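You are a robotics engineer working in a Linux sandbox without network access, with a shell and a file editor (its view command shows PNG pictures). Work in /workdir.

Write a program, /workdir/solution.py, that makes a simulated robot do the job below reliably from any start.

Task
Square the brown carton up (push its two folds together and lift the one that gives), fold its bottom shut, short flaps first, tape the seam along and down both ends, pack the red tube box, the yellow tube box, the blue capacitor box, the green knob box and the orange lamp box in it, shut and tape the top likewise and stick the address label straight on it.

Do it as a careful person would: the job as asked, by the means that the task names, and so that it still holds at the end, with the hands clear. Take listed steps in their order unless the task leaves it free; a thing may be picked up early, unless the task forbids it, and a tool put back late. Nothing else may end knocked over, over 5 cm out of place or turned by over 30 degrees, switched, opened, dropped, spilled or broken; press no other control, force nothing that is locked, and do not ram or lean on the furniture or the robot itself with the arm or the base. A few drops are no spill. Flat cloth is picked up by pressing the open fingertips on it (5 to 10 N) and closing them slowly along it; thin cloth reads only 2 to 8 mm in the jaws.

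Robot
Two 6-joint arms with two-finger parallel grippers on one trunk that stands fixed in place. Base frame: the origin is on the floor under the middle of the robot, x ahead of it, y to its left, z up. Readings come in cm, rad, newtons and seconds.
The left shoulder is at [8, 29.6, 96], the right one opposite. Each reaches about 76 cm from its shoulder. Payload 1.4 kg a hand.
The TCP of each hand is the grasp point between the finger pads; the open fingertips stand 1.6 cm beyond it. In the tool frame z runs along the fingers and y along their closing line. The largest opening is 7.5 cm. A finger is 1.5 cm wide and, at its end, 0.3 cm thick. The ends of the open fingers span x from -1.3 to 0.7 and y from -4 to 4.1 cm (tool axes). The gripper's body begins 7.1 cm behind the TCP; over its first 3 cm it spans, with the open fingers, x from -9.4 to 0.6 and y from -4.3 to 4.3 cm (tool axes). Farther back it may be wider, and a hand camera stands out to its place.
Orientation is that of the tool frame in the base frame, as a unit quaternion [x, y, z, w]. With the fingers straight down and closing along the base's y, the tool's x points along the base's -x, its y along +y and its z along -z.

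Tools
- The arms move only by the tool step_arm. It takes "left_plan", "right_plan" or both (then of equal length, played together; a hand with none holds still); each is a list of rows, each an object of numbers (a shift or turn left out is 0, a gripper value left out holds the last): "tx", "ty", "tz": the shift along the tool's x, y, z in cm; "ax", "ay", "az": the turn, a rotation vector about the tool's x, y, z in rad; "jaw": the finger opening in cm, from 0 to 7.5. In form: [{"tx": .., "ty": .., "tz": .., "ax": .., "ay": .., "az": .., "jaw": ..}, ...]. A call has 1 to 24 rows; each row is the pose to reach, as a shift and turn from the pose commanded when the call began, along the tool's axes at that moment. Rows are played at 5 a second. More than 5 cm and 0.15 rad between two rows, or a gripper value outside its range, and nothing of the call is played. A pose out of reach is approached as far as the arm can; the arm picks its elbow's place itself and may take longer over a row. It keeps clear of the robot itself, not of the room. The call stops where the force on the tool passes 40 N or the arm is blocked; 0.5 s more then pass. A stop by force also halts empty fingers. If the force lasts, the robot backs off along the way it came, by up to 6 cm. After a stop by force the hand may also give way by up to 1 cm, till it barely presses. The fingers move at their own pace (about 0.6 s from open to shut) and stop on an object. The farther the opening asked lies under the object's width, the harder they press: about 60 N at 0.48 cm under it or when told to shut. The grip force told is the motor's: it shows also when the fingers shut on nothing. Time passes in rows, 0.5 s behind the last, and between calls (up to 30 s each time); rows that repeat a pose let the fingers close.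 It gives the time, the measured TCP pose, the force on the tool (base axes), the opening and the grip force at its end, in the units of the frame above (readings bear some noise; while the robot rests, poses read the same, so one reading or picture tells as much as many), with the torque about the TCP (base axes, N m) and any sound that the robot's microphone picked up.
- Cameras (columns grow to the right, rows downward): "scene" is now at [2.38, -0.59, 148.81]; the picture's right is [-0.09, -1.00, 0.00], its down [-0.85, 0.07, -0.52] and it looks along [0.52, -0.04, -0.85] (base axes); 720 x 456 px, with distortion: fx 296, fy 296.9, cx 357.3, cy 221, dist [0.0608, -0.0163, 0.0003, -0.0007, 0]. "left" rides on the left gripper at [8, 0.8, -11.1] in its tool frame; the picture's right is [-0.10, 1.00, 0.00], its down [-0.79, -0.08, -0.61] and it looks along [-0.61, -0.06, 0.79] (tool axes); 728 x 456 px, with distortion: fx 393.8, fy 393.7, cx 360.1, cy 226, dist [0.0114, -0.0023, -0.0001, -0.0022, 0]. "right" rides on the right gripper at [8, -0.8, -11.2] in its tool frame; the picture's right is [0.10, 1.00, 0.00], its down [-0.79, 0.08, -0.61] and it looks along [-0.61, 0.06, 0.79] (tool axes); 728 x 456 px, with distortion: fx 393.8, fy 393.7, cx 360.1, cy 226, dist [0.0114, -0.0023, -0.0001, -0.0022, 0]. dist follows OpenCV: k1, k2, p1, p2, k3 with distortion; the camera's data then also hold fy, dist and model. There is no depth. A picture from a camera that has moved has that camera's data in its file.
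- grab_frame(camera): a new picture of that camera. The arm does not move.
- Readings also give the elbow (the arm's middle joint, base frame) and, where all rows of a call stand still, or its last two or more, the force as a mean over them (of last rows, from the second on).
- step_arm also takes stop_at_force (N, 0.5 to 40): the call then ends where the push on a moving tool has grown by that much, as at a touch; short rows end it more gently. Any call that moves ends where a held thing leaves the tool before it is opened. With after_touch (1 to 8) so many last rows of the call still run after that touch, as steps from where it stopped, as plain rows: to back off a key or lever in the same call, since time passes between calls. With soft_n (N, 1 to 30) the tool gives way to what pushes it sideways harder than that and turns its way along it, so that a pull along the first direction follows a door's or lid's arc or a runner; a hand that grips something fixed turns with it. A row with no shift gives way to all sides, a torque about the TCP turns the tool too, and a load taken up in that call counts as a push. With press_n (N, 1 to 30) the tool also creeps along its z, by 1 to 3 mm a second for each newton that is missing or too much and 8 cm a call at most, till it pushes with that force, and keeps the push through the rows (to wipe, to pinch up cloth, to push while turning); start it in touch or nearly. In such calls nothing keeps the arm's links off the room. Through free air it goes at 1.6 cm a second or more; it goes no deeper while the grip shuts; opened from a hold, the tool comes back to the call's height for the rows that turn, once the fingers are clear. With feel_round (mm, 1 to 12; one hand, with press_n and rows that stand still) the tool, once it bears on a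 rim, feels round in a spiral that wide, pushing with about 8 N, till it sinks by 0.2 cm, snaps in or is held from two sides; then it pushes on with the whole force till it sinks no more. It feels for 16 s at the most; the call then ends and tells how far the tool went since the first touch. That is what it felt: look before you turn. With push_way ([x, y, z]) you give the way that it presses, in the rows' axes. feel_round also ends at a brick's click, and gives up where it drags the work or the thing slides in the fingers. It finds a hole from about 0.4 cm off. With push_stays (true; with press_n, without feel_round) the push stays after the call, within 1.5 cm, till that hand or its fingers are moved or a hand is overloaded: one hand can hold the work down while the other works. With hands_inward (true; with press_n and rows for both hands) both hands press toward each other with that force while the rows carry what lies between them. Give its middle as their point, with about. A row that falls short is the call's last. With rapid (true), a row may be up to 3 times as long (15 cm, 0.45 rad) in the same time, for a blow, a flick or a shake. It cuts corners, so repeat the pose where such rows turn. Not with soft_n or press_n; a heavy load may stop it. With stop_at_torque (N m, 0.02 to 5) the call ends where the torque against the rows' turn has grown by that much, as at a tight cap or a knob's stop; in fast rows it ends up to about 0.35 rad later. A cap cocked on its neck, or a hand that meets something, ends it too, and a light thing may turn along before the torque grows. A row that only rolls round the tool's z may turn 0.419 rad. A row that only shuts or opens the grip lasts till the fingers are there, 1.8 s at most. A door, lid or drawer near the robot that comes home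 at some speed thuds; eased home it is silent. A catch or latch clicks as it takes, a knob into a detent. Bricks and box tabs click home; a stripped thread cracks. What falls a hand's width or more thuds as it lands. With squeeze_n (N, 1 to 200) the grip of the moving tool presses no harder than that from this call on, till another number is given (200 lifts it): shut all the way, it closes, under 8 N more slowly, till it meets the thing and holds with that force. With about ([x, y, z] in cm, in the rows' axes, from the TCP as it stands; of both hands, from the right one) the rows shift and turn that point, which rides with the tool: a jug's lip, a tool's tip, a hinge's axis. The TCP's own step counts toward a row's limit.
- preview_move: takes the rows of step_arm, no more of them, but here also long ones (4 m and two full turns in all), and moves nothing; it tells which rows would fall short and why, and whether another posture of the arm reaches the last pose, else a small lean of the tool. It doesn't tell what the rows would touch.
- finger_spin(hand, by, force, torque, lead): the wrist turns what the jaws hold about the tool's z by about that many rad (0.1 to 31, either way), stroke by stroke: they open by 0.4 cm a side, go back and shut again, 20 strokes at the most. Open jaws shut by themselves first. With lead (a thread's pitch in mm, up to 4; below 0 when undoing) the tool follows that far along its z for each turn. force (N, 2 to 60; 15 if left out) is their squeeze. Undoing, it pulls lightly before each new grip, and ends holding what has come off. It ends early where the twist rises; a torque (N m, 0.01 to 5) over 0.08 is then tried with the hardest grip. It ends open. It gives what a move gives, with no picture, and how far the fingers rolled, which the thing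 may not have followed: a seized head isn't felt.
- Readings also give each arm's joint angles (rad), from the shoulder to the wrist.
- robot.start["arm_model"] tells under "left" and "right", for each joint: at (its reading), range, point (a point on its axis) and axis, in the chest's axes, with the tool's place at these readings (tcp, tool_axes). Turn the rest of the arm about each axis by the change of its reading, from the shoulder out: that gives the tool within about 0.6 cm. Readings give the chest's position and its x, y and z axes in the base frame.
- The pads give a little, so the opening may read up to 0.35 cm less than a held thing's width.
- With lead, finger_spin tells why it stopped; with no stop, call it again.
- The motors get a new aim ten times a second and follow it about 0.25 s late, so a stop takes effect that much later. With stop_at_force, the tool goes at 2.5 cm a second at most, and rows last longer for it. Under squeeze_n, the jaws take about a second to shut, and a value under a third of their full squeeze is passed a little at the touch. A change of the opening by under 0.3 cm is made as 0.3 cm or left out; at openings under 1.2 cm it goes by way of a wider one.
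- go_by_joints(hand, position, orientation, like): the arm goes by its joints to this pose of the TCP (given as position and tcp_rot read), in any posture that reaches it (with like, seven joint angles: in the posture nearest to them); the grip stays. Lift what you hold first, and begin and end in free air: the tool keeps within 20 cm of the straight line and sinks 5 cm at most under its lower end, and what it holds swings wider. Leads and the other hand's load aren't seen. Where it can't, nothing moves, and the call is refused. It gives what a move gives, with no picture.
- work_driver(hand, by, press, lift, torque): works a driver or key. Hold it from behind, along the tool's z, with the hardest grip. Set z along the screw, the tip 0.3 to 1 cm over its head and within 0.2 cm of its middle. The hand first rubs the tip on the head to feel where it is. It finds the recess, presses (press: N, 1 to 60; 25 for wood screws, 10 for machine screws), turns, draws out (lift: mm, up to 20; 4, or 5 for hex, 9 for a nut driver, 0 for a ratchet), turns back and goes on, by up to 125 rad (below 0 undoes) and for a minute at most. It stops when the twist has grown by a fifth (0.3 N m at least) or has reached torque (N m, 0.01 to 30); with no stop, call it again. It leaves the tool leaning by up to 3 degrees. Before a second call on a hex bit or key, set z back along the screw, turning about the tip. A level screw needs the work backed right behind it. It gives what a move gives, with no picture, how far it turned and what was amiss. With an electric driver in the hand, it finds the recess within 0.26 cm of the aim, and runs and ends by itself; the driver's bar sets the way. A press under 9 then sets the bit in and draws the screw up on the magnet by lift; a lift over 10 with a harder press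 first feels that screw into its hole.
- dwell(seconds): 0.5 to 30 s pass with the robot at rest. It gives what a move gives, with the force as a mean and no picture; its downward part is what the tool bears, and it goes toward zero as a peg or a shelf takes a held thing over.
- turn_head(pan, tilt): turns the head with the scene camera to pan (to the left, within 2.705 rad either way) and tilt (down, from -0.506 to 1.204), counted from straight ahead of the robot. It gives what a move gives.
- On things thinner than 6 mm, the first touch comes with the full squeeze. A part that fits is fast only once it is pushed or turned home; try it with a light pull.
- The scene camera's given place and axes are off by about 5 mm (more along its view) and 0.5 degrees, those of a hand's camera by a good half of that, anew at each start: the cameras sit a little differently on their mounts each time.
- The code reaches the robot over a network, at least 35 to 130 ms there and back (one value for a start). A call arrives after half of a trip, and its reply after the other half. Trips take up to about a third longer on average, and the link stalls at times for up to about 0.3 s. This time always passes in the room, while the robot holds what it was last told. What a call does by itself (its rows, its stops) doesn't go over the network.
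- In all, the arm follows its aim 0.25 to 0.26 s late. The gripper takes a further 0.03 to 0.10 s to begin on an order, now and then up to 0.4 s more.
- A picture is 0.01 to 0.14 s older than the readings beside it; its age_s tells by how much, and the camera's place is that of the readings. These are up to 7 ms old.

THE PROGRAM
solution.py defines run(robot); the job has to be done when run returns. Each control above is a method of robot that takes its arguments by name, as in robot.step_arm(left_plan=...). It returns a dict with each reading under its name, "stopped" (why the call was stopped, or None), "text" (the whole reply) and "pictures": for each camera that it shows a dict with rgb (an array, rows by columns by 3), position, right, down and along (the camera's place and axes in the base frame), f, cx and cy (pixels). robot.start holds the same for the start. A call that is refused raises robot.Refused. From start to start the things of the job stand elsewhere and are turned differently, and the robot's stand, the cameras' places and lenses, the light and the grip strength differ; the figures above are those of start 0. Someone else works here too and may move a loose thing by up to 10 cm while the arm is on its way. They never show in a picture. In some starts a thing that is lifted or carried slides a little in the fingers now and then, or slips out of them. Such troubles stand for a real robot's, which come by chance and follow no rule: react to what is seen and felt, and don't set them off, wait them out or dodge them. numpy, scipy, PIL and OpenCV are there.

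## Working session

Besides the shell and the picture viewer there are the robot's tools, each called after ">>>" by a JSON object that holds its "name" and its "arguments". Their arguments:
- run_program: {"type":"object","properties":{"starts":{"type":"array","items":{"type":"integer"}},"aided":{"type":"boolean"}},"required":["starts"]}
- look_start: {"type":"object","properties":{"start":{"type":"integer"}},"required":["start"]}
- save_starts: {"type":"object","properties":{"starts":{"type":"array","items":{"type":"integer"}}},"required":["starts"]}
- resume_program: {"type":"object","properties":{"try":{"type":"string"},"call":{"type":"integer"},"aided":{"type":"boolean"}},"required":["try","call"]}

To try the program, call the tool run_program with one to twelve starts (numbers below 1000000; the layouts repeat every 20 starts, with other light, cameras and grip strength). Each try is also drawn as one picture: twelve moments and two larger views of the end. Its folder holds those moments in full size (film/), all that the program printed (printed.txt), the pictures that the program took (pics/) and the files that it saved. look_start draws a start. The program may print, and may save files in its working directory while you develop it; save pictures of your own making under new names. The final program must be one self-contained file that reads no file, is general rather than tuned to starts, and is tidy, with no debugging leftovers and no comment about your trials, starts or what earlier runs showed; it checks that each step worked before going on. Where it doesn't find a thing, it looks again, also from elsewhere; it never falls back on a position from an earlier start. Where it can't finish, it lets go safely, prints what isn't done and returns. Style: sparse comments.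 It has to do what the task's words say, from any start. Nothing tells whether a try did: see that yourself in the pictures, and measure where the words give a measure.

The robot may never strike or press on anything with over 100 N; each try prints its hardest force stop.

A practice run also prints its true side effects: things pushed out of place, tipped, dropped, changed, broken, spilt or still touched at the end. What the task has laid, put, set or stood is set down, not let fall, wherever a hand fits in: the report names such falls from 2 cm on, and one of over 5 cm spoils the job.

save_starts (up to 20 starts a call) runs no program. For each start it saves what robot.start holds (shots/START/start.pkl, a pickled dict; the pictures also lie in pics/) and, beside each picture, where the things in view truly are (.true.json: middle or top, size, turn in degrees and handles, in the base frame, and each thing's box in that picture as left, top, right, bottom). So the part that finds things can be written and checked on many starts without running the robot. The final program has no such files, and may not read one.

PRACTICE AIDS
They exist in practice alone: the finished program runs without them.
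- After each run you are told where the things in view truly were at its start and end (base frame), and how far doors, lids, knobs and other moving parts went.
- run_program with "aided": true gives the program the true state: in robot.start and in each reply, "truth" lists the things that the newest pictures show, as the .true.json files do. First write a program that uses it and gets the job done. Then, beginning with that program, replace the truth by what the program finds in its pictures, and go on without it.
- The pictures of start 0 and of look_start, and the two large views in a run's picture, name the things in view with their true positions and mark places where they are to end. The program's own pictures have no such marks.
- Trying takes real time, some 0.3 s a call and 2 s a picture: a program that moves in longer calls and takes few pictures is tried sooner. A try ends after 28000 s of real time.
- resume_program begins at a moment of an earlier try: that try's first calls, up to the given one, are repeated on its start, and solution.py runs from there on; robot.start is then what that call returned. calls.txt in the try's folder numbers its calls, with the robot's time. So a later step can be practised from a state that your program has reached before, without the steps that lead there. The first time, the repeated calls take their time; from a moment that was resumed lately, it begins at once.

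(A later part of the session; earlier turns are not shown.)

```bash
cd /workdir; cat src/d_job.py
```

```text
# ---------------------------------------------------------------- the job

LONG, SHORT, FLAP = 12.2, 8.6, 8.5
MIDDLE = {'lying': 82.7, 'inverted': 87.6, 'upright': 79.4}
FLOOR = TABLE + 0.8
BOXES = {'red': vec(10, 4, 4), 'yellow': vec(10, 4, 4), 'blue': vec(7, 4.5, 3), 'green': vec(7, 5, 3.2), 'orange': vec(6.5, 3.5, 3)}
ROLLER, GUN_WEIGHT = vec(14.15, -5.05, 0), vec(3, 0, 0)
GUN_BALLS = np.array([[4, 1, 0, 5.6], [10.5, -3.8, 0, 2.8], [14, -4.4, 0, 3]] + [[x, -1.7, 0, 1.8] for x in (-14, -11, -8)])
TAPING_GRIP = vec(-3.9, -1.7, -0.4), ry(-15) @ rz(180) @ DOWN
TURNING_GRIP = vec(-5.5, -1.7, -0.3), ry(-20) @ DOWN


class Carton:
    """Its frame has x across and y along the seam, and stands at the height of the upper hinges."""

    def __init__(self, stance, x, y, yaw):
        self.stance, self.x, self.y, self.yaw = stance, x, y, yaw

    @property
    def middle(self):
        return vec(self.x, self.y, MIDDLE[self.stance])

    @property
    def frame(self):
        return self.middle + 5.05 * Z, rz(self.yaw)

    def at(self, point, R):
        return compose(self.frame, tip(point, R))

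    def push(self, point, R, force):
        return self.at(point, R), rz(self.yaw) @ force

    def toward(self, other, share):
        x, y, yaw = vec(self.x, self.y, self.yaw) * (1 - share) + vec(other.x, other.y, other.yaw) * share
        return Carton(self.stance, x, y, yaw)


class Job:
    def __init__(self, body, sight):
        self.body, self.sight = body, sight
        self.left, self.right = self.arms = body.arms
        self.carton = None
        self.flaps_up = False
        self.bench = vec(42, 0)
        self.unpacked = list(BOXES)

    def rate(self, arm, way, without=()):
        """How well a list of poses is within reach and clear of the room: 1.2 at best, bad below 0."""
        solved = [arm.solve(*pose) for pose in way]
        reach = np.degrees(min(room for _, room in solved)) / 8
        return reach - 100 if reach < 0.3 else min(1.2, reach, *map(self.body.gauge(arm, without), [q for q, _ in solved]))

    def best(self, arm, ways, without=()):
        return int(np.argmax([self.rate(arm, way, without) - 0.01 * k for k, way in enumerate(ways)]))

    def rest(self, *arms):
        for arm in arms or self.arms:
            self.body.travel(arm, HOME)

    def look(self):
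        self.place(self.sight.carton(self.carton))
        return self.carton

    def place(self, carton):
        """Notes where the carton is, also as an obstacle."""
        self.carton, W = carton, rz(carton.yaw)
        if carton.stance == 'lying':
            self.body.room['carton'] = carton.middle, W, vec(13.6, LONG + 1, SHORT)
        else:
            top = carton.frame[0][2] + (FLAP if self.flaps_up else 0.2)
            self.body.room['carton'] = vec(carton.x, carton.y, TABLE), W, vec(SHORT, LONG, top - TABLE)

    # ---- moving the carton

    def slide(self, goal):
        """Takes the carton between both open hands and slides it."""
        body, start = self.body, self.carton
        depth = -3.5 if start.stance == 'inverted' else -2.5
        grips = {}
        for arm in self.arms:
            options = [ry(pitch) @ rx(arm.sign * lean) @ rz(roll) @ DOWN
                       for roll in (-90, 90) for lean in (45, 35) for pitch in (0, -8)]
            point = vec(0, -arm.sign * (LONG + 3), depth)
            grips[arm] = options[self.best(arm, [[c.at(point, R) for c in (start, goal)] for R in options], ['carton'])]

        def hands(carton, gap, force=0, up=0):
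            return {arm: carton.push(vec(0, -arm.sign * (LONG + 0.2 + gap), depth + up), R, arm.sign * force * Y)
                    for arm, R in grips.items()}
        for arm, (pose, _) in hands(start, 4, up=4).items():
            body.travel(arm, pose, jaw=6)
        n = 3 + int(np.linalg.norm(goal.middle - start.middle) + abs(goal.yaw - start.yaw) / 3)
        body.track([hands(start, g, up=max(0, 2 * g - 4)) for g in steps(4, 0, 8)] + [hands(start, 0, f) for f in steps(0, 8, 4)]
                   + [hands(start.toward(goal, s), 0, 8) for s in steps(0, 1, n)]
                   + [hands(goal, 0, f) for f in steps(8, 0, 4)] + [hands(goal, g, up=g) for g in steps(0, 4, 5)])
        self.place(goal)

    def spin(self, by, aim):
        """One clockwise stroke with a fingertip at each of two opposite corners."""
        body, start = self.body, self.carton
        normal = wrap(start.yaw + 67, 90) - 67
        wall, half = (SHORT, LONG) if abs(wrap(normal - start.yaw, 180)) < 45 else (LONG, SHORT)
        by = min(by, normal + 117)
        drift = vec(*aim, 0) - vec(start.x, start.y, 0)
        drift *= min(1, by / 25 / max(np.linalg.norm(drift), 0.1))
        goal = Carton(start.stance, start.x + drift[0], start.y + drift[1], start.yaw - by)

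        def pose(arm, R, share, gap=0, up=0):
            frame = start.toward(goal, share).frame[0], rz(normal - by * share)
            return compose(frame, tip(vec(arm.sign * (wall + 0.7 + gap), -arm.sign * (half - 3.2), up - 2.5), R))
        options = {self.right: [rz(a) @ ry(-b) @ rz(c) @ DOWN for a, b, c in ((105, 45, 0), (105, 40, -30), (90, 30, -30))],
                   self.left: [rz(a) @ ry(-b) @ rz(c) @ DOWN for a, b, c in ((45, 45, 0), (60, 40, 0), (30, 50, -30), (45, 40, 30))]}
        grips = {arm: Rs[self.best(arm, [[pose(arm, R, s, 1) for s in (0, 0.25, 0.5, 0.75, 1)] for R in Rs], ['carton'])]
                 for arm, Rs in options.items()}

        def hands(*args):
            return {arm: (pose(arm, R, *args), None) for arm, R in grips.items()}
        for arm, (P, _) in hands(0, 2.5, 5).items():
            body.travel(arm, P, jaw=0)
        body.track([hands(0, 2.5, z) for z in steps(5, 0, 4)] + [hands(0, g) for g in steps(2.5, 0, 4)]
                   + [hands(s) for s in steps(0, 1, 2 + int(by / 3.5))]
                   + [hands(1, g) for g in steps(0, 2, 3)] + [hands(1, 2, z) for z in steps(0, 5, 4)])
        self.place(goal)

    def turn_round(self, yaw):
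        """Half a turn on the table, ending near this yaw."""
        left = 180 + wrap(self.carton.yaw - yaw, 180)
        for _ in range(7):
            before = self.carton.yaw
            self.spin(left, self.bench)
            left -= wrap(before - self.look().yaw + 0 - 45, 180) + 45
            if left < 7:
                self.carton.yaw = wrap(self.carton.yaw, 180)
                return
        raise Failed('the carton does not turn')

    def tumble(self, goal, pitch, grip):
        """Lifts the carton between both hands at grip (ahead of, above its middle) and rolls it by pitch."""
        body, start = self.body, self.carton
        ends = (start.middle + rz(start.yaw) @ vec(grip[0], 0, grip[1]),
                goal.middle + rz(goal.yaw) @ ry(pitch) @ vec(grip[0], 0, grip[1]))
        high = max(ends[0][2], ends[1][2]) + (4.5 if 'inverted' in (start.stance, goal.stance) else 4)

        def hands(share, gap=0, force=0, z=None, weight=0):
            W, point = rz(start.yaw + (goal.yaw - start.yaw) * share), ends[0] + (ends[1] - ends[0]) * share
            point[2] = (point[2] if z is None else z) + max(0, 2 * gap - 3)
            return {arm: (tip(point - arm.sign * (LONG + 0.2 + gap) * W[:, 1],
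                              W @ ry(middle + pitch * (share - 0.5)) @ rx(arm.sign * (78 - 2 * gap)) @ rz(-arm.sign * 90) @ DOWN),
                          arm.sign * force * W[:, 1] + weight * Z) for arm in self.arms}

        def carried(s):
            return hands(np.clip((s - 0.12) / 0.76, 0, 1), 0, 10, weight=1.3,
                         z=np.interp(s, [0, 0.28, 0.72, 1], [ends[0][2], high, high, ends[1][2] + 1]))
        reach = {}
        for middle in range(-42, -13, 4):
            reach[middle] = sum(min(arm.solve(*pose)[1] - 0.15, 0) for s in np.linspace(0, 1, 9) for arm, (pose, _) in carried(s).items())
        middle = max(reach, key=lambda m: reach[m] - 1e-4 * abs(m + 30))
        for arm, (pose, _) in hands(0, 3.5).items():
            body.travel(arm, pose, jaw=4)
        body.track([hands(0, g) for g in steps(3.5, 0, 10)] + [hands(0, 0, f) for f in steps(0, 10, 6)])
        floor = ends[1][2] - 0.3
        body.track([carried(s) for s in steps(0, 1, 38)] + [hands(1, 0, 10, floor + u, u) for u in steps(1.3, 0, 5)])
        body.track([hands(1, 0, f, floor) for f in steps(10, 0, 5)] + [hands(1, g) for g in steps(0, 3.5, 7)])
        self.place(goal)

    def stand_upright(self):
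        x = self.bench[0]
        self.tumble(Carton('lying', x, 0, 0), -90, (0, -1.3))
        self.rest()
        self.look()
        self.tumble(Carton('upright', x - 1, 0, 0), -90, (2.6, 2.5))
        self.flaps_up = True
        self.rest()
        self.look()

    # ---- boxes

    def find(self, name, arm=None):
        pose = self.sight.thing(name, arm)
        self.body.room[name] = *pose, BOXES[name] / 2
        return pose

    def pick(self, arm, name, tilts):
        """Takes a box by its sides with the fingers leaning along it; gives the lean and the grip."""
        body, size = self.body, BOXES[name]
        box, opening = self.find(name), min(size[1] + 2.2, 7.5)
        body.jaws({arm: opening})
        options = [(tilt, flip, along) for tilt in tilts for along in (0, -size[0] / 5, size[0] / 5) for flip in (0, 180)]

        def grip(tilt, flip, along):
            return rz(flip) @ vec(along, 0, 2.4 - size[2] / 2), rz(flip) @ ry(-tilt) @ DOWN
        for _ in range(4):
            choice = options[self.best(arm, [[raised(compose(box, grip(*o)), z) for z in (0, 4, 9)] for o in options], [name, 'table'])]
            body.travel(arm, raised(compose(box, grip(*choice)), 9))
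            before, box = box, self.find(name, arm)
            if np.linalg.norm(box[0] - before[0]) < 2:
                break
        box = box[0], box[1] @ rz(0 if box[1][:, 0] @ before[1][:, 0] > 0 else 180)
        pose = compose(box, grip(*choice))
        body.move(arm, raised(pose, 3), speed=1.5)
        body.settle(arm)
        body.move(arm, pose, speed=0.8)
        body.jaws({arm: 0}, squeeze_n=14)
        del body.room[name]
        held = grip(choice[0], 0, choice[2])
        P, R = inverse(held)
        arm.held = np.array([[*(P + R[:, 0] * x), 3] for x in np.linspace(-1, 1, 3) * (size[0] / 2 - 1.5)])
        body.shift(arm, 7 * Z, speed=1.2)
        return choice[0], held

    def release(self, arm, by):
        self.body.jaws({arm: min(arm.width + by, 7.5)})
        arm.held = arm.held[:0]

    def free_spot(self, arm, name, grip, zones):
        """A place for a box outside the zones, with room for the fingers beside it and beside its neighbours."""
        half, room = BOXES[name] / 2, self.body.room
        near, left, right = self.table
        others = zones + [(P, R, h + vec(1, 3, 0) * (k in BOXES)) for k, (P, R, h) in room.items() if k not in ('table', 'platform')]
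        spots = []
        for x in np.arange(max(near, 22) + 3, 64, 2):
            for y in np.arange(right + 3, -10, 2) if arm is self.right else np.arange(left - 3, 10, -2):
                for yaw in (0, 90, 45, 135):
                    P, R, _ = spot = block(x, y, yaw, *half[:2], 2 * half[2])
                    if x - np.abs(R[0]) @ half > near and right < y - np.abs(R[1]) @ half and y + np.abs(R[1]) @ half < left:
                        gap = min(apart(spot, other) for other in others)
                        if gap > 0:
                            spots.append((min(gap, 1.5) + 0.02 * abs(y) - 0.03 * abs(x - 40), P, R))
        poses = [(P, R @ rz(flip)) for _, P, R in sorted(spots, key=lambda s: -s[0]) for flip in (0, 180)]
        for least in (0.9, 0.4):
            for pose in poses:
                if self.rate(arm, [raised(compose(pose, grip), z) for z in (0, 9)], ['table']) > least:
                    return pose
        raise Failed(f'no place to put the {name} box aside')

    def make_room(self, zones):
        """Puts aside the boxes that stand in the zones."""
        body = self.body
        for name in sorted(self.unpacked, key=lambda n: -abs(body.room[n][0][1])):
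            if min(apart(body.room[name], zone) for zone in zones) < 0:
                arm = self.right if name == 'orange' else self.left
                _, grip = self.pick(arm, name, (25, 15, 0))
                pose = self.free_spot(arm, name, grip, zones)
                body.travel(arm, raised(compose(pose, grip), 7))
                body.move(arm, raised(compose(pose, grip), 2), speed=1.2)
                body.settle(arm)
                body.move(arm, compose(pose, grip), speed=0.5)
                self.release(arm, 2)
                body.shift(arm, 8 * Z)
                body.room[name] = *pose, BOXES[name] / 2

    def work_zones(self):
        x = self.bench[0]
        return [block(x, 0, 0, 17.5, 17.5), block(x + 2, 0, 0, 9.5, 34)]

    def pack(self, name, x, level):
        body, arm = self.body, self.right if name == 'orange' else self.left
        tilt, grip = self.pick(arm, name, (25, 15))
        c = self.carton
        R = rz(c.yaw + arm.sign * 90) @ grip[1]
        P = vec(c.x, c.y, FLOOR + level + BOXES[name][2] / 2 + grip[0][2]) + rz(c.yaw) @ vec(x, arm.sign * (1 + 0.165 * tilt), 0)
        above, inside = (vec(P[0], P[1], 100), ry(-20) @ R), (vec(P[0], P[1], 90), R)
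        body.travel(arm, above)
        body.move(arm, inside, speed=1.2)
        body.settle(arm)
        body.move(arm, (P + 2 * Z, R), speed=1.2)
        body.move(arm, (P, R), speed=0.5)
        self.release(arm, 1)
        body.move(arm, inside, above, speed=1.5)

    # ---- flaps

    def bend_short_flaps(self, left, right):
        """Creases both short flaps inward to these angles, far enough that they stay low."""
        body, c = self.body, self.carton

        def hand(arm, a, out):
            s, k = np.sin(np.radians(a)), np.cos(np.radians(a))
            return c.at(vec(0, -arm.sign * (LONG - 0.1 - 6.5 * s + (0.4 + out) * k), 6.5 * k + (0.4 + out) * s - 0.35),
                        ry(-5) @ rx(arm.sign * np.interp(a, [0, 90], [60, 35])) @ rz(arm.sign * 90) @ DOWN)

        def hands(a, out=0):
            return {arm: (hand(arm, min(a, most), out), None) for arm, most in zip(self.arms, (left, right))}
        for arm, (pose, _) in hands(0, 4).items():
            body.travel(arm, pose, jaw=0)
        body.track([hands(a) for a in steps(-25, max(left, right), 25)])
        body.wait(12)
        body.track([hands(a) for a in steps(max(left, right), 65, 8)] + [hands(65, out) for out in steps(0, 7, 4)])

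    def ramp(self, side, angle, up=0, y=5.8, force=0):
        """The left hand's belly on the edge of the near (+1) or far (-1) long flap, which it folds by bearing down."""
        arm = self.left
        R = (arm.hand(85, np.interp(angle, [10, 50, 90], [42, 58, 72]), -90) if side > 0
             else arm.hand(90, 70, np.interp(angle, [20, 60], [62, 72])))
        edge = R @ vec(-7.8, -2.1 * np.sign(R[2, 1]), -7.1)
        a = np.radians(angle)
        slope = min(np.arctan2(edge[2], side * edge[0]), np.pi / 2 - a)
        point = vec(side * (FLAP * np.sin(a) - SHORT - 3.2 * np.cos(slope)), y, FLAP * np.cos(a) + 0.2 + up - 3.2 * np.sin(slope))
        way = vec(side * np.sin(slope) * np.interp(angle, [20, 50], [1, 0.3]), 0, -np.cos(slope))
        return self.carton.push(point, R, force * 4.4 / np.sin(slope + max(a, 0.175)) * way)

    def fold(self, side, first, last):
        self.body.track([{self.left: self.ramp(side, a, force=min(1, 0.3 + a / 14))}
                         for a in np.linspace(first, last, int((last - first) / 4) + 1)])

    def shut(self):
        """Folds the long flaps over the short ones and leaves the left hand on the seam."""
        body, c, left, right = self.body, self.carton, self.left, self.right
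        R = ry(-5) @ rx(42) @ rz(-90) @ DOWN
        body.travel(left, self.ramp(-1, 0, 4, y=16)[0], jaw=0)
        body.travel(right, c.at(vec(-2.5, -6, 10), R), jaw=0)
        body.move(right, c.at(vec(-3, 6.5, 7), R))
        body.track([{right: c.push(vec(-3, 6.5, z), R, -np.interp(z, [-0.8, 3], [3.5, 0]) * Z)} for z in steps(7, -0.8, 10)])
        body.move(left, self.ramp(-1, 0, 3)[0], self.ramp(-1, 0, 0.3)[0], speed=1.2)
        self.fold(-1, 0, 52)
        body.move(right, c.at(vec(-3.5, 6.5, 2.5), R), c.at(vec(-3.5, -15, 4), ry(-8) @ R))
        self.fold(-1, 52, 90)
        R = right.hand(70, 50)
        body.move(right, c.at(vec(3, -6, 4), R))
        body.track([{right: c.push(vec(3, -6, z), R, -np.interp(z, [0.4, 2], [10, 0]) * Z)} for z in steps(4, 0.4, 7)])
        body.move(left, self.ramp(-1, 90, 3)[0], self.ramp(-1, 90, 5, y=16)[0])
        body.travel(left, self.ramp(1, 0, 3, y=16)[0])
        body.move(left, self.ramp(1, 0, 3)[0], self.ramp(1, 0, 0.3)[0], speed=1.2)
        self.fold(1, 0, 90)
        self.hold()
        body.shift(right, vec(0, -5, 6), speed=1.2)
        self.flaps_up = False
        self.place(c)

    def hold(self):
        self.body.press({self.left: -13 * Z}, at=vec(-3.5, 0, -1.5))

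    def let_go(self):
        self.body.press({self.left: 0 * Z}, 3, at=vec(-3.5, 0, -1.5))
        self.body.shift(self.left, rz(self.carton.yaw) @ vec(0, 3, 4))

    # ---- tape

    def take_gun(self, grip):
        body, arm = self.body, self.right
        gun = self.sight.thing('gun')
        body.travel(arm, raised(compose(gun, grip), 9), jaw=5.5)
        gun = self.sight.thing('gun', arm)
        pose = compose(gun, grip)
        body.move(arm, raised(pose, 4), speed=1.2)
        body.settle(arm)
        body.move(arm, pose, speed=1)
        body.jaws({arm: 0}, squeeze_n=200)
        self.hold_gun(grip)
        body.shift(arm, 8 * Z, speed=1.2)
        self.hold_gun(self.sight.gun_grip(grip))
        return gun

    def hold_gun(self, grip):
        P, R = inverse(grip)
        self.grip = grip
        self.right.weight = 4 * Z, P + R @ GUN_WEIGHT
        self.right.held = np.c_[P + GUN_BALLS[:, :3] @ R.T, GUN_BALLS[:, 3]]

    def lay_gun(self, gun):
        body, arm = self.body, self.right
        body.travel(arm, raised(compose(gun, self.grip), 8))
        self.hold_gun(self.sight.gun_grip(self.grip))
        pose = compose(gun, self.grip)
        body.move(arm, raised(pose, 1.5), speed=1.2)
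        body.settle(arm)
        body.move(arm, pose, speed=0.5)
        arm.weight, arm.held = None, arm.held[:0]
        body.move(arm, pose)
        body.jaws({arm: 5.5})
        body.shift(arm, 8 * Z)

    def gun_at(self, y, z, tilt, ahead=0, up=0):
        """The right hand's pose and force with the roller at (y, z) in the seam's plane."""
        R = rx(-tilt) @ np.column_stack([-Z, -Y, -X])
        gun = compose(self.carton.frame, (vec(0, y, z + 0.2) - R @ ROLLER, R))
        return compose(gun, self.grip), rz(self.carton.yaw) @ vec(0, ahead, up)

    def roll(self, start, *legs):
        points = [start]
        for point, rows in legs:
            points += steps(points[-1], point, rows)
        self.body.heard = ''
        self.body.track([{self.right: self.gun_at(*p)} for p in points[1:]], at=compose(inverse(self.grip), (ROLLER, DOWN))[0])
        return 'rip' in self.body.heard

    def strip(self):
        """Tape from halfway up the right end, over the edge and past the middle of the seam."""
        body, wall = self.body, -LONG - 1.2
        body.travel(self.right, self.gun_at(wall - 5, -4, 0)[0])
        self.hold_gun(self.sight.gun_grip(self.grip))
        body.move(self.right, self.gun_at(wall - 1.5, -5.5, 5)[0], speed=1)
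        body.settle(self.right)
        on_end = self.roll((wall - 1.5, -5.5, 5, 0, 0), ((wall, -5.5, 5, 0, 0), 4), ((wall, -5.5, 5, 7.5, 0), 6),
                           ((wall, -5, 5, 7, 1), 2), ((wall, -1.2, 5, 6.5, 1), 7))
        self.roll((wall, -1.2, 5, 6.5, 1), ((wall, -0.8, 5, 1, 0), 4), ((wall, 1.7, 5, 0, 0), 5), ((wall + 2.2, 1.7, 10, 0, 0), 4))
        on_top = self.roll((wall + 2.2, 1.7, 10, 0, 0), ((wall + 2.4, 1.2, 12, 0.5, -8.5), 5), ((wall + 4, 1.2, 15, 1.3, -8.5), 3),
                           ((1, 1.2, 15, 1.3, -8.5), 14))
        self.let_go()
        self.body.travel(self.left, HOME)
        self.roll((1, 1.2, 15, 1.3, -8.5), ((4, 1.2, 15, 1.3, -8.5), 5), ((4, 1.2, 15, 0, 0), 4), ((4, 4, 10, 0, 0), 3), ((-10, 12, 0, 0, 0), 8))
        return on_end and on_top
```

```bash
cd /workdir; cat dev/devlib.py dev/mk.sh dev/dry.py dev/env.py dev/lg.sh dev/mont.py
```

```text
# ---- dev helpers
import pickle, builtins, base64, traceback
np.set_printoptions(precision=2, suppress=True, linewidth=170)
_log = open('log.txt', 'w')
def log(*a):
    builtins.print(*a, file=_log, flush=True)
class Spy:
    def __init__(s, robot, n=0):
        s.r, s.n, s.start, s.Refused = robot, n, robot.start, robot.Refused
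        s.truth = {}; s.seen = {}; s.last = robot.start; s.eat(robot.start)
    def eat(s, r):
        t = r.get('truth')
        if t:
            t = t['things'] if isinstance(t, dict) else t
            s.seen = {x['name']: x for x in t}; s.truth.update(s.seen)
    def __getattr__(s, k):
        if k.startswith('__'): raise AttributeError(k)
        def f(**kw):
            r = getattr(s.r, k)(**kw); s.n += 1; s.eat(r); s.last = r
            if r.get('stopped'): log('#%d STOP' % s.n, k, r['stopped'], '|', r['text'][:600].replace('\n', ' '))
            h = [l for l in r.get('text', '').split('\n') if 'heard' in l]
            if h: log('#%d' % s.n, *h)
            return r
        return f
def show(b, *arms, tag=''):
    for a in arms:
        P, R = a.pose(); P1, R1 = a.target
        log('#%d' % b.robot.n, tag, a.side[0].upper(), 'tip', a.tip.round(1), 'err', (a.tip - P1 - TIP * R1[:, 2]).round(1), np.degrees(rotvec(R @ R1.T)).round(0), 'f', a.force.round(0), 'w %.2f' % a.width)
_np = [0]
def pic(b, cam, name=None):
    r = b.robot.grab_frame(camera=cam); p = r['pictures'][cam]; _np[0] += 1
    pickle.dump((p, r.get('truth'), {a.side: (a.q, (a.offset, a.bias), a.width) for a in b.arms}), open((name or 'p%03d_%s' % (b.robot.n, cam)) + '.pkl', 'wb'))
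    return p
def angles(b, tag=''):
    t = b.robot.seen; c = t.get('brown carton')
    log('  ', tag, 'CARTON', c and (c['centre'], c['yaw'], c['tilt']), ' '.join('%s=%.0f' % (''.join(w[0] for w in n.split()[2:]), x['now']) for n, x in sorted(t.items()) if 'now' in x))
def cstate(b, tag='', name=None, cam='scene'):
    pic(b, cam, name); angles(b, tag)
OFF10 = {'left': np.radians([0.3, 0, -0.4, -2.4, 2.0, -0.7]), 'right': np.radians([0.25, 0, -0.2, 2.0, 0.7, 5.8])}
BIAS10 = {'left': vec(-1.3, -0.42, -0.1), 'right': vec(0.7, -0.32, -0.25)}
NAMES = {'gun': 'red tape gun', 'label': 'address label', 'red': 'red tube box', 'yellow': 'yellow tube box', 'blue': 'blue capacitor box', 'green': 'green knob box', 'orange': 'orange lamp box'}
class TruthSight:
    def __init__(s, body): s.body = body
    def carton(s, g):
        b = s.body; pic(b, 'scene'); t = b.robot.seen; c = t.get('brown carton'); i = t.get('brown carton inside')
        angles(b)
        if not c: log('carton not seen'); return g
        if not i:
            n = rz(c['yaw'] + 90) @ X; p = np.array(c['centre']); i = {'top': p + 8.6 * n * np.sign(n @ (g.middle - p))}
        yaw = g.yaw + wrap(c['yaw'] + 90 - g.yaw, 180); p = np.array(i['top']) if i else None
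        if g.stance == 'lying':
            w = [t[k]['centre'] for k in ('brown carton left wall', 'brown carton right wall') if k in t]; a = t.get('brown carton left wall', t.get('brown carton back wall'))
            yaw = g.yaw + wrap(np.degrees(np.arctan2(a['axis'][1], a['axis'][0])) - g.yaw, 180); p = np.array(c['centre'])
        log('   look', g.stance, p.round(1), yaw, 'expected', np.round([g.x, g.y, g.yaw], 1))
        return Carton(g.stance, p[0], p[1], yaw)
    def thing(s, name, arm=None):
        b = s.body; pic(b, arm.side if arm else 'scene'); t = b.robot.truth[NAMES[name]]
        log('   ', name, t['centre'], t['yaw'], t['tilt'], NAMES[name] in b.robot.seen)
        return np.array(t['centre']), rz(t['yaw'] + (0 if name == 'gun' else 90))
    def gun_grip(s, grip):
        b = s.body; pic(b, 'right'); g = b.robot.seen['red tape gun']; P, Q = b.right.pose()
        c, h = Q.T @ (g['centre'] - P), Q.T @ (np.array(g['handles'][0]) - P)
        x = unit((c - h) * [1, 0, 1]); y = grip[1].T[:, 1]; new = inverse((c, np.column_stack([x, y, np.cross(x, y)])))
        log('    grip', new[0], np.degrees(np.arctan2(x[2], abs(x[0]))).round(1), 'w', b.right.width); return new
def snap(job, name):
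    b = job.body; spy = b.robot; b.robot = None
    def plain(o): return {k: v for k, v in o.__dict__.items() if not isinstance(v, (Arm, Body, TruthSight)) and k not in ('arms', 'sight', 'body')}
    j = plain(job); j['carton'] = job.carton and job.carton.__dict__
    pickle.dump((spy.n, spy.truth, [plain(o) for o in (b, *b.arms, job.sight)], j), open('snap_%s.pkl' % name, 'wb')); b.robot = spy
    log('SNAP', name, 'call', spy.n)
def begin(robot, sight=None):
    b = Body.__new__(Body); b.robot = Spy(robot)
    if robot.start: Body.__init__(b, b.robot)
    else: b.left, b.right = b.arms = Arm('left'), Arm('right')
    job = Job(b, (sight or TruthSight)(b))
    if SNAP:
        d = pickle.loads(base64.b64decode(SNAP)); spy = b.robot; spy.n = d[0]
        if len(d) == 3:
            for a in b.arms: a.__dict__.update(d[1][a.side])
            spy.truth = {**d[2]['truth'], **spy.truth}; job.extra = d[2]
        else:
            spy.truth = {**d[1], **spy.truth}
            for o, st in zip((b, *b.arms, job.sight), d[2]): o.__dict__.update(st)
            b.robot = spy; job.__dict__.update(d[3]); c = d[3]['carton']
            job.carton = c and Carton(c['stance'], c['x'], c['y'], c['yaw'])
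            if c: job.carton.__dict__.update(c)
    return job, b, b.left, b.right
def room10(b):
    b.room.update(feeder=block(72, 21, 0, 8, 5, 8), roll=block(80, 40, 0, 7, 7, 26))
    b.room.update(card=(vec(83, -18, 87), ry(31), vec(1, 21, 15)), wall=(vec(50, 59, 100), np.eye(3), vec(80, 10, 60)))
#!/bin/bash
# mk.sh exp.py [snapfile]
cd /workdir; { cat src/[a-d]_*.py dev/devlib.py; if [ -n "$2" ]; then echo "SNAP='$(base64 -w0 $2)'"; else echo SNAP=None; fi; cat dev/$1; } > solution.py; python3 -m py_compile solution.py
[ -n "$2" ] && python3 dev/dry.py
import os,sys,traceback,pickle,time
os.chdir('/workdir/tmp')
g={'__name__':'x'}; exec(compile(open('/workdir/solution.py').read(),'/workdir/solution.py','exec'),g)
np=g['np']
class Mock:
    Refused=RuntimeError; start=pickle.load(open('/workdir/shots/10/start.pkl','rb'))
    def __getattr__(s,k): return lambda **kw:{'pictures':{kw.get('camera'):None},'stopped':None}
worst={}; near={}; rows=[0]
def where():
    st=[x for x in traceback.extract_stack() if x.filename.endswith('solution.py') and x.name not in ('drive','track','glide','move','shift','travel','joints','<listcomp>','<dictcomp>','press','jaws','fold','roll')]
    return '%s:%d %s'%(st[-1].name,st[-1].lineno,st[-1].line[:50])
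def drive(s,aims,jaws=None,**o):
    n=max(map(len,aims.values())); rows[0]+=n
    for a,w in (jaws or {}).items(): a.width=max(w,2.2 if len(a.held) else 0)
    for a,qs in aims.items():
        room=s.room; f=where()
        for name in [k for k in room if k!='carton' and not (k in g['BOXES'] and f[:4]=='pick')]+['arm']:
            s.room={name:room[name]} if name!='arm' else {'far':(np.ones(3)*999,np.eye(3),np.ones(3))}
            o=s.left if a is s.right else s.right; 
            if name!='arm': o.balls=lambda q:(np.full((1,3),999.),np.ones(1))
            c=s.gauge(a); o.__dict__.pop('balls',None)
            if name=='arm' and len(aims)>1: d=c(a.goal)
            else: d=min(c(q) for q in ([a.goal] if a.load is not None and np.any(a.load[0]) and name!='table' else qs[::2]+[a.goal]))
            if d<(1.5 if name!='table' else -3 if len(a.held) else 0.3) and d<near.get((f,a.side,name),9): near[f,a.side,name]=d
        s.room=room
    for a in aims: a.q=a.goal.copy(); a.aim=aims[a][-1]
g['Body'].drive=drive; g['Body'].wait=g['Body'].settle=lambda *a,**k:None
def joints(s,P,R):
    q,room=s.solve(P,R)
    if room<0.12:
        k=(s.side,where()); j=np.argmin(np.minimum(q-g['LIMITS'][:,0],g['LIMITS'][:,1]-q))+1
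        if k not in worst or room<worst[k][0]: worst[k]=(room,j,P.round())
    return q
g['Arm'].joints=joints
for k in ('pic','cstate','angles','snap','show'): g[k]=lambda *a,**k:None
T=g['TruthSight']; T.carton=lambda s,c:c; T.gun_grip=lambda s,grip:grip
def thing(s,name,arm=None):
    t=s.body.robot.truth.get(g['NAMES'][name]); 
    if name=='gun': return getattr(s,'gun',(np.array([50,-43,76.9]),g['rz'](65)))
    if name in s.body.room: return s.body.room[name][:2]
    return np.array(t['centre']),g['rz'](t['yaw']+90)
T.thing=thing
t0=time.time()
try: g['run'](Mock())
except Exception: print(''.join(traceback.format_exc().splitlines(True)[-8:]))
for k,v in worst.items(): print('IK',*k,'%.0f q%d'%(np.degrees(v[0]),v[1]),v[2])
for k,v in near.items(): print('NEAR %.1f'%v,*k[::-1])
print('rows',rows[0],'%.0f s'%(time.time()-t0))
import glob,pickle,sys
for f in sorted(glob.glob('/workdir/src/[abc]_*.py')): exec(open(f).read())
np.set_printoptions(precision=2, suppress=True, linewidth=170)
L,R=Arm('left'),Arm('right')
def lastrun(): return sorted(glob.glob('/workdir/runs/*'))[-1]
def ld(n,d=None): return pickle.load(open(f'{d or lastrun()}/{n}.pkl','rb'))
def things(tr): return {t['name']:t for t in (tr['things'] if isinstance(tr,dict) else tr)}
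def truecam(d,side):
    p,tr,arms=d
    if side=='scene': return np.array(p['position']),np.column_stack([p['right'],p['down'],p['along']])
    A=L if side=='left' else R
    q,off,w=arms[side]; A.offset,A.bias=off if len(off)==2 else (OFF10[side],BIAS10[side])
    P,Q=A.pose(q); P0,Q0=A.chain(q)[:2]
    C=np.column_stack([p['right'],p['down'],p['along']]); c=np.array(p['position'])
    return P+Q@Q0.T@(c-P0), Q@Q0.T@C
def projd(d,side,pts):
    c,C=truecam(d,side); p=d[0]
    K=np.array([[p['f'],0,p['cx']],[0,p['fy'],p['cy']],[0,0,1]])
    return cv2.projectPoints((np.atleast_2d(pts)-c)@C,np.zeros(3),np.zeros(3),K,np.array(p['dist'],float))[0][:,0]
def poly(im,d,side,pts,col=(0,255,0),closed=True):
    pts=np.array(pts,float); 
    if closed: pts=np.vstack([pts,pts[:1]])
    pts=np.vstack([np.linspace(a,b,8) for a,b in zip(pts,pts[1:])])
    c,C=truecam(d,side); v=(pts-c)@C; ok=(v[:,2]>1)&(np.abs(v[:,0]/v[:,2])<1.6)&(np.abs(v[:,1]/v[:,2])<1.2)
    if ok.sum()>1: cv2.polylines(im,[np.int32(projd(d,side,pts[ok])*16)],False,col,1,cv2.LINE_AA,4)
def bgr(d): return np.ascontiguousarray(d[0]['rgb'][:,:,::-1])
OFF10 = {'left': np.radians([0.3, 0, -0.4, -2.4, 2.0, -0.7]), 'right': np.radians([0.25, 0, -0.2, 2.0, 0.7, 5.8])}
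BIAS10 = {'left': vec(-1.3, -0.42, -0.1), 'right': vec(0.7, -0.32, -0.25)}
CAMS={'left':Camera('left',L),'right':Camera('right',R),'scene':Camera('scene')}
def mkview(d,side):
    c=CAMS[side]
    if c.arm: c.arm.q=d[2][side][0]
    return View(d[0],c)
def calviews(run):
    return [mkview(ld('s0',run),'scene')]+[mkview(ld('c%s%d'%(s[0],k),run),s) for s in ('left','right') for k in range(6)]
RUNS=['runs/059_start8']+['runs/060_start%d'%s for s in (10,7,15,19)]
def usecal(run):
    import os
    f='/workdir/tmp/cal_%s.pkl'%run.split('/')[-1]
    if not os.path.exists(f):
        V=calviews(run); pts=adjust(V,CAMS.values())
        for c in CAMS.values(): c.white=np.median([white_of(v.rgb) for v in V if v.camera is c],0)
        pickle.dump((pts,[(c.skew,c.white) for c in CAMS.values()],[(A.offset,A.bias) for A in (L,R)]),open(f,'wb'))
    pts,cs,As=pickle.load(open(f,'rb'))
    for c,x in zip(CAMS.values(),cs): c.skew,c.white=x
    for A,x in zip((L,R),As): A.offset,A.bias=x
    return pts
def alltruth(run):
    T={}
    for f in sorted(glob.glob(run+'/*.pkl')):
        if 'snap' not in f: T.update(things(pickle.load(open(f,'rb'))[1]))
    return T
def draw(im,v,shape,pose,col=(0,255,0),k=1):
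    for t,c in shape:
        p,n=v.outline(pose[0]+c@pose[1].T,160)
        for u in v.pixels(p): cv2.circle(im,tuple(np.int32((u+.5)*k-.5)),0 if k<2 else 1,col,-1)
def vortho(v,O,A,B,ra,rb,s=30,g=1):
    a=np.arange(ra[0],ra[1],1/s); b=np.arange(rb[1],rb[0],-1/s)
    uv=v.pixels(np.array(O)+a[None,:,None]*np.array(A)+b[:,None,None]*np.array(B)).astype(np.float32)
    im=cv2.remap(np.ascontiguousarray(v.rgb[:,:,::-1]),uv[...,0],uv[...,1],cv2.INTER_CUBIC); im=(255*(im/255.)**0.7).astype(np.uint8)
    for x in range(int(ra[0]),int(ra[1]),g):
        for y in range(int(rb[0]),int(rb[1])+1,g): cv2.circle(im,(int((x-ra[0])*s),int((rb[1]-y)*s)),3 if x%(5*g)==0 and y%(5*g)==0 else 1,(0,0,255) if x==y==0 else (255,255,0),-1)
    return im
#!/bin/bash
cd /workdir; cat $(ls -d runs/* | tail -1)/log.txt | sed -e 's/ [br]w=[^ ]*//g' -e "s/'box': \[[^]]*\]//" -e "s/'size': \[[^]]*\], //" -e "s/'name': //" -e "s/'foot_top_z': \[[^]]*\], //" | cut -c1-200
import sys, cv2, numpy as np, pickle
def load(f):
    if f.endswith('.pkl'):
        return pickle.load(open(f,'rb'))[0]['rgb'][:,:,::-1]
    return cv2.imread(f)
out, cols, sc = sys.argv[1], int(sys.argv[2]), float(sys.argv[3])
ims=[]
for f in sys.argv[4:]:
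    im=load(f); im=cv2.resize(im,(int(728*sc),int(456*sc)),interpolation=cv2.INTER_AREA if sc<1 else cv2.INTER_CUBIC)
    cv2.putText(im,f.split('/')[-1][:-4],(5,18),0,0.6,(0,255,255),2)
    ims.append(im)
while len(ims)%cols: ims.append(np.zeros_like(ims[0]))
cv2.imwrite(out,np.vstack([np.hstack(ims[i:i+cols]) for i in range(0,len(ims),cols)]))
```

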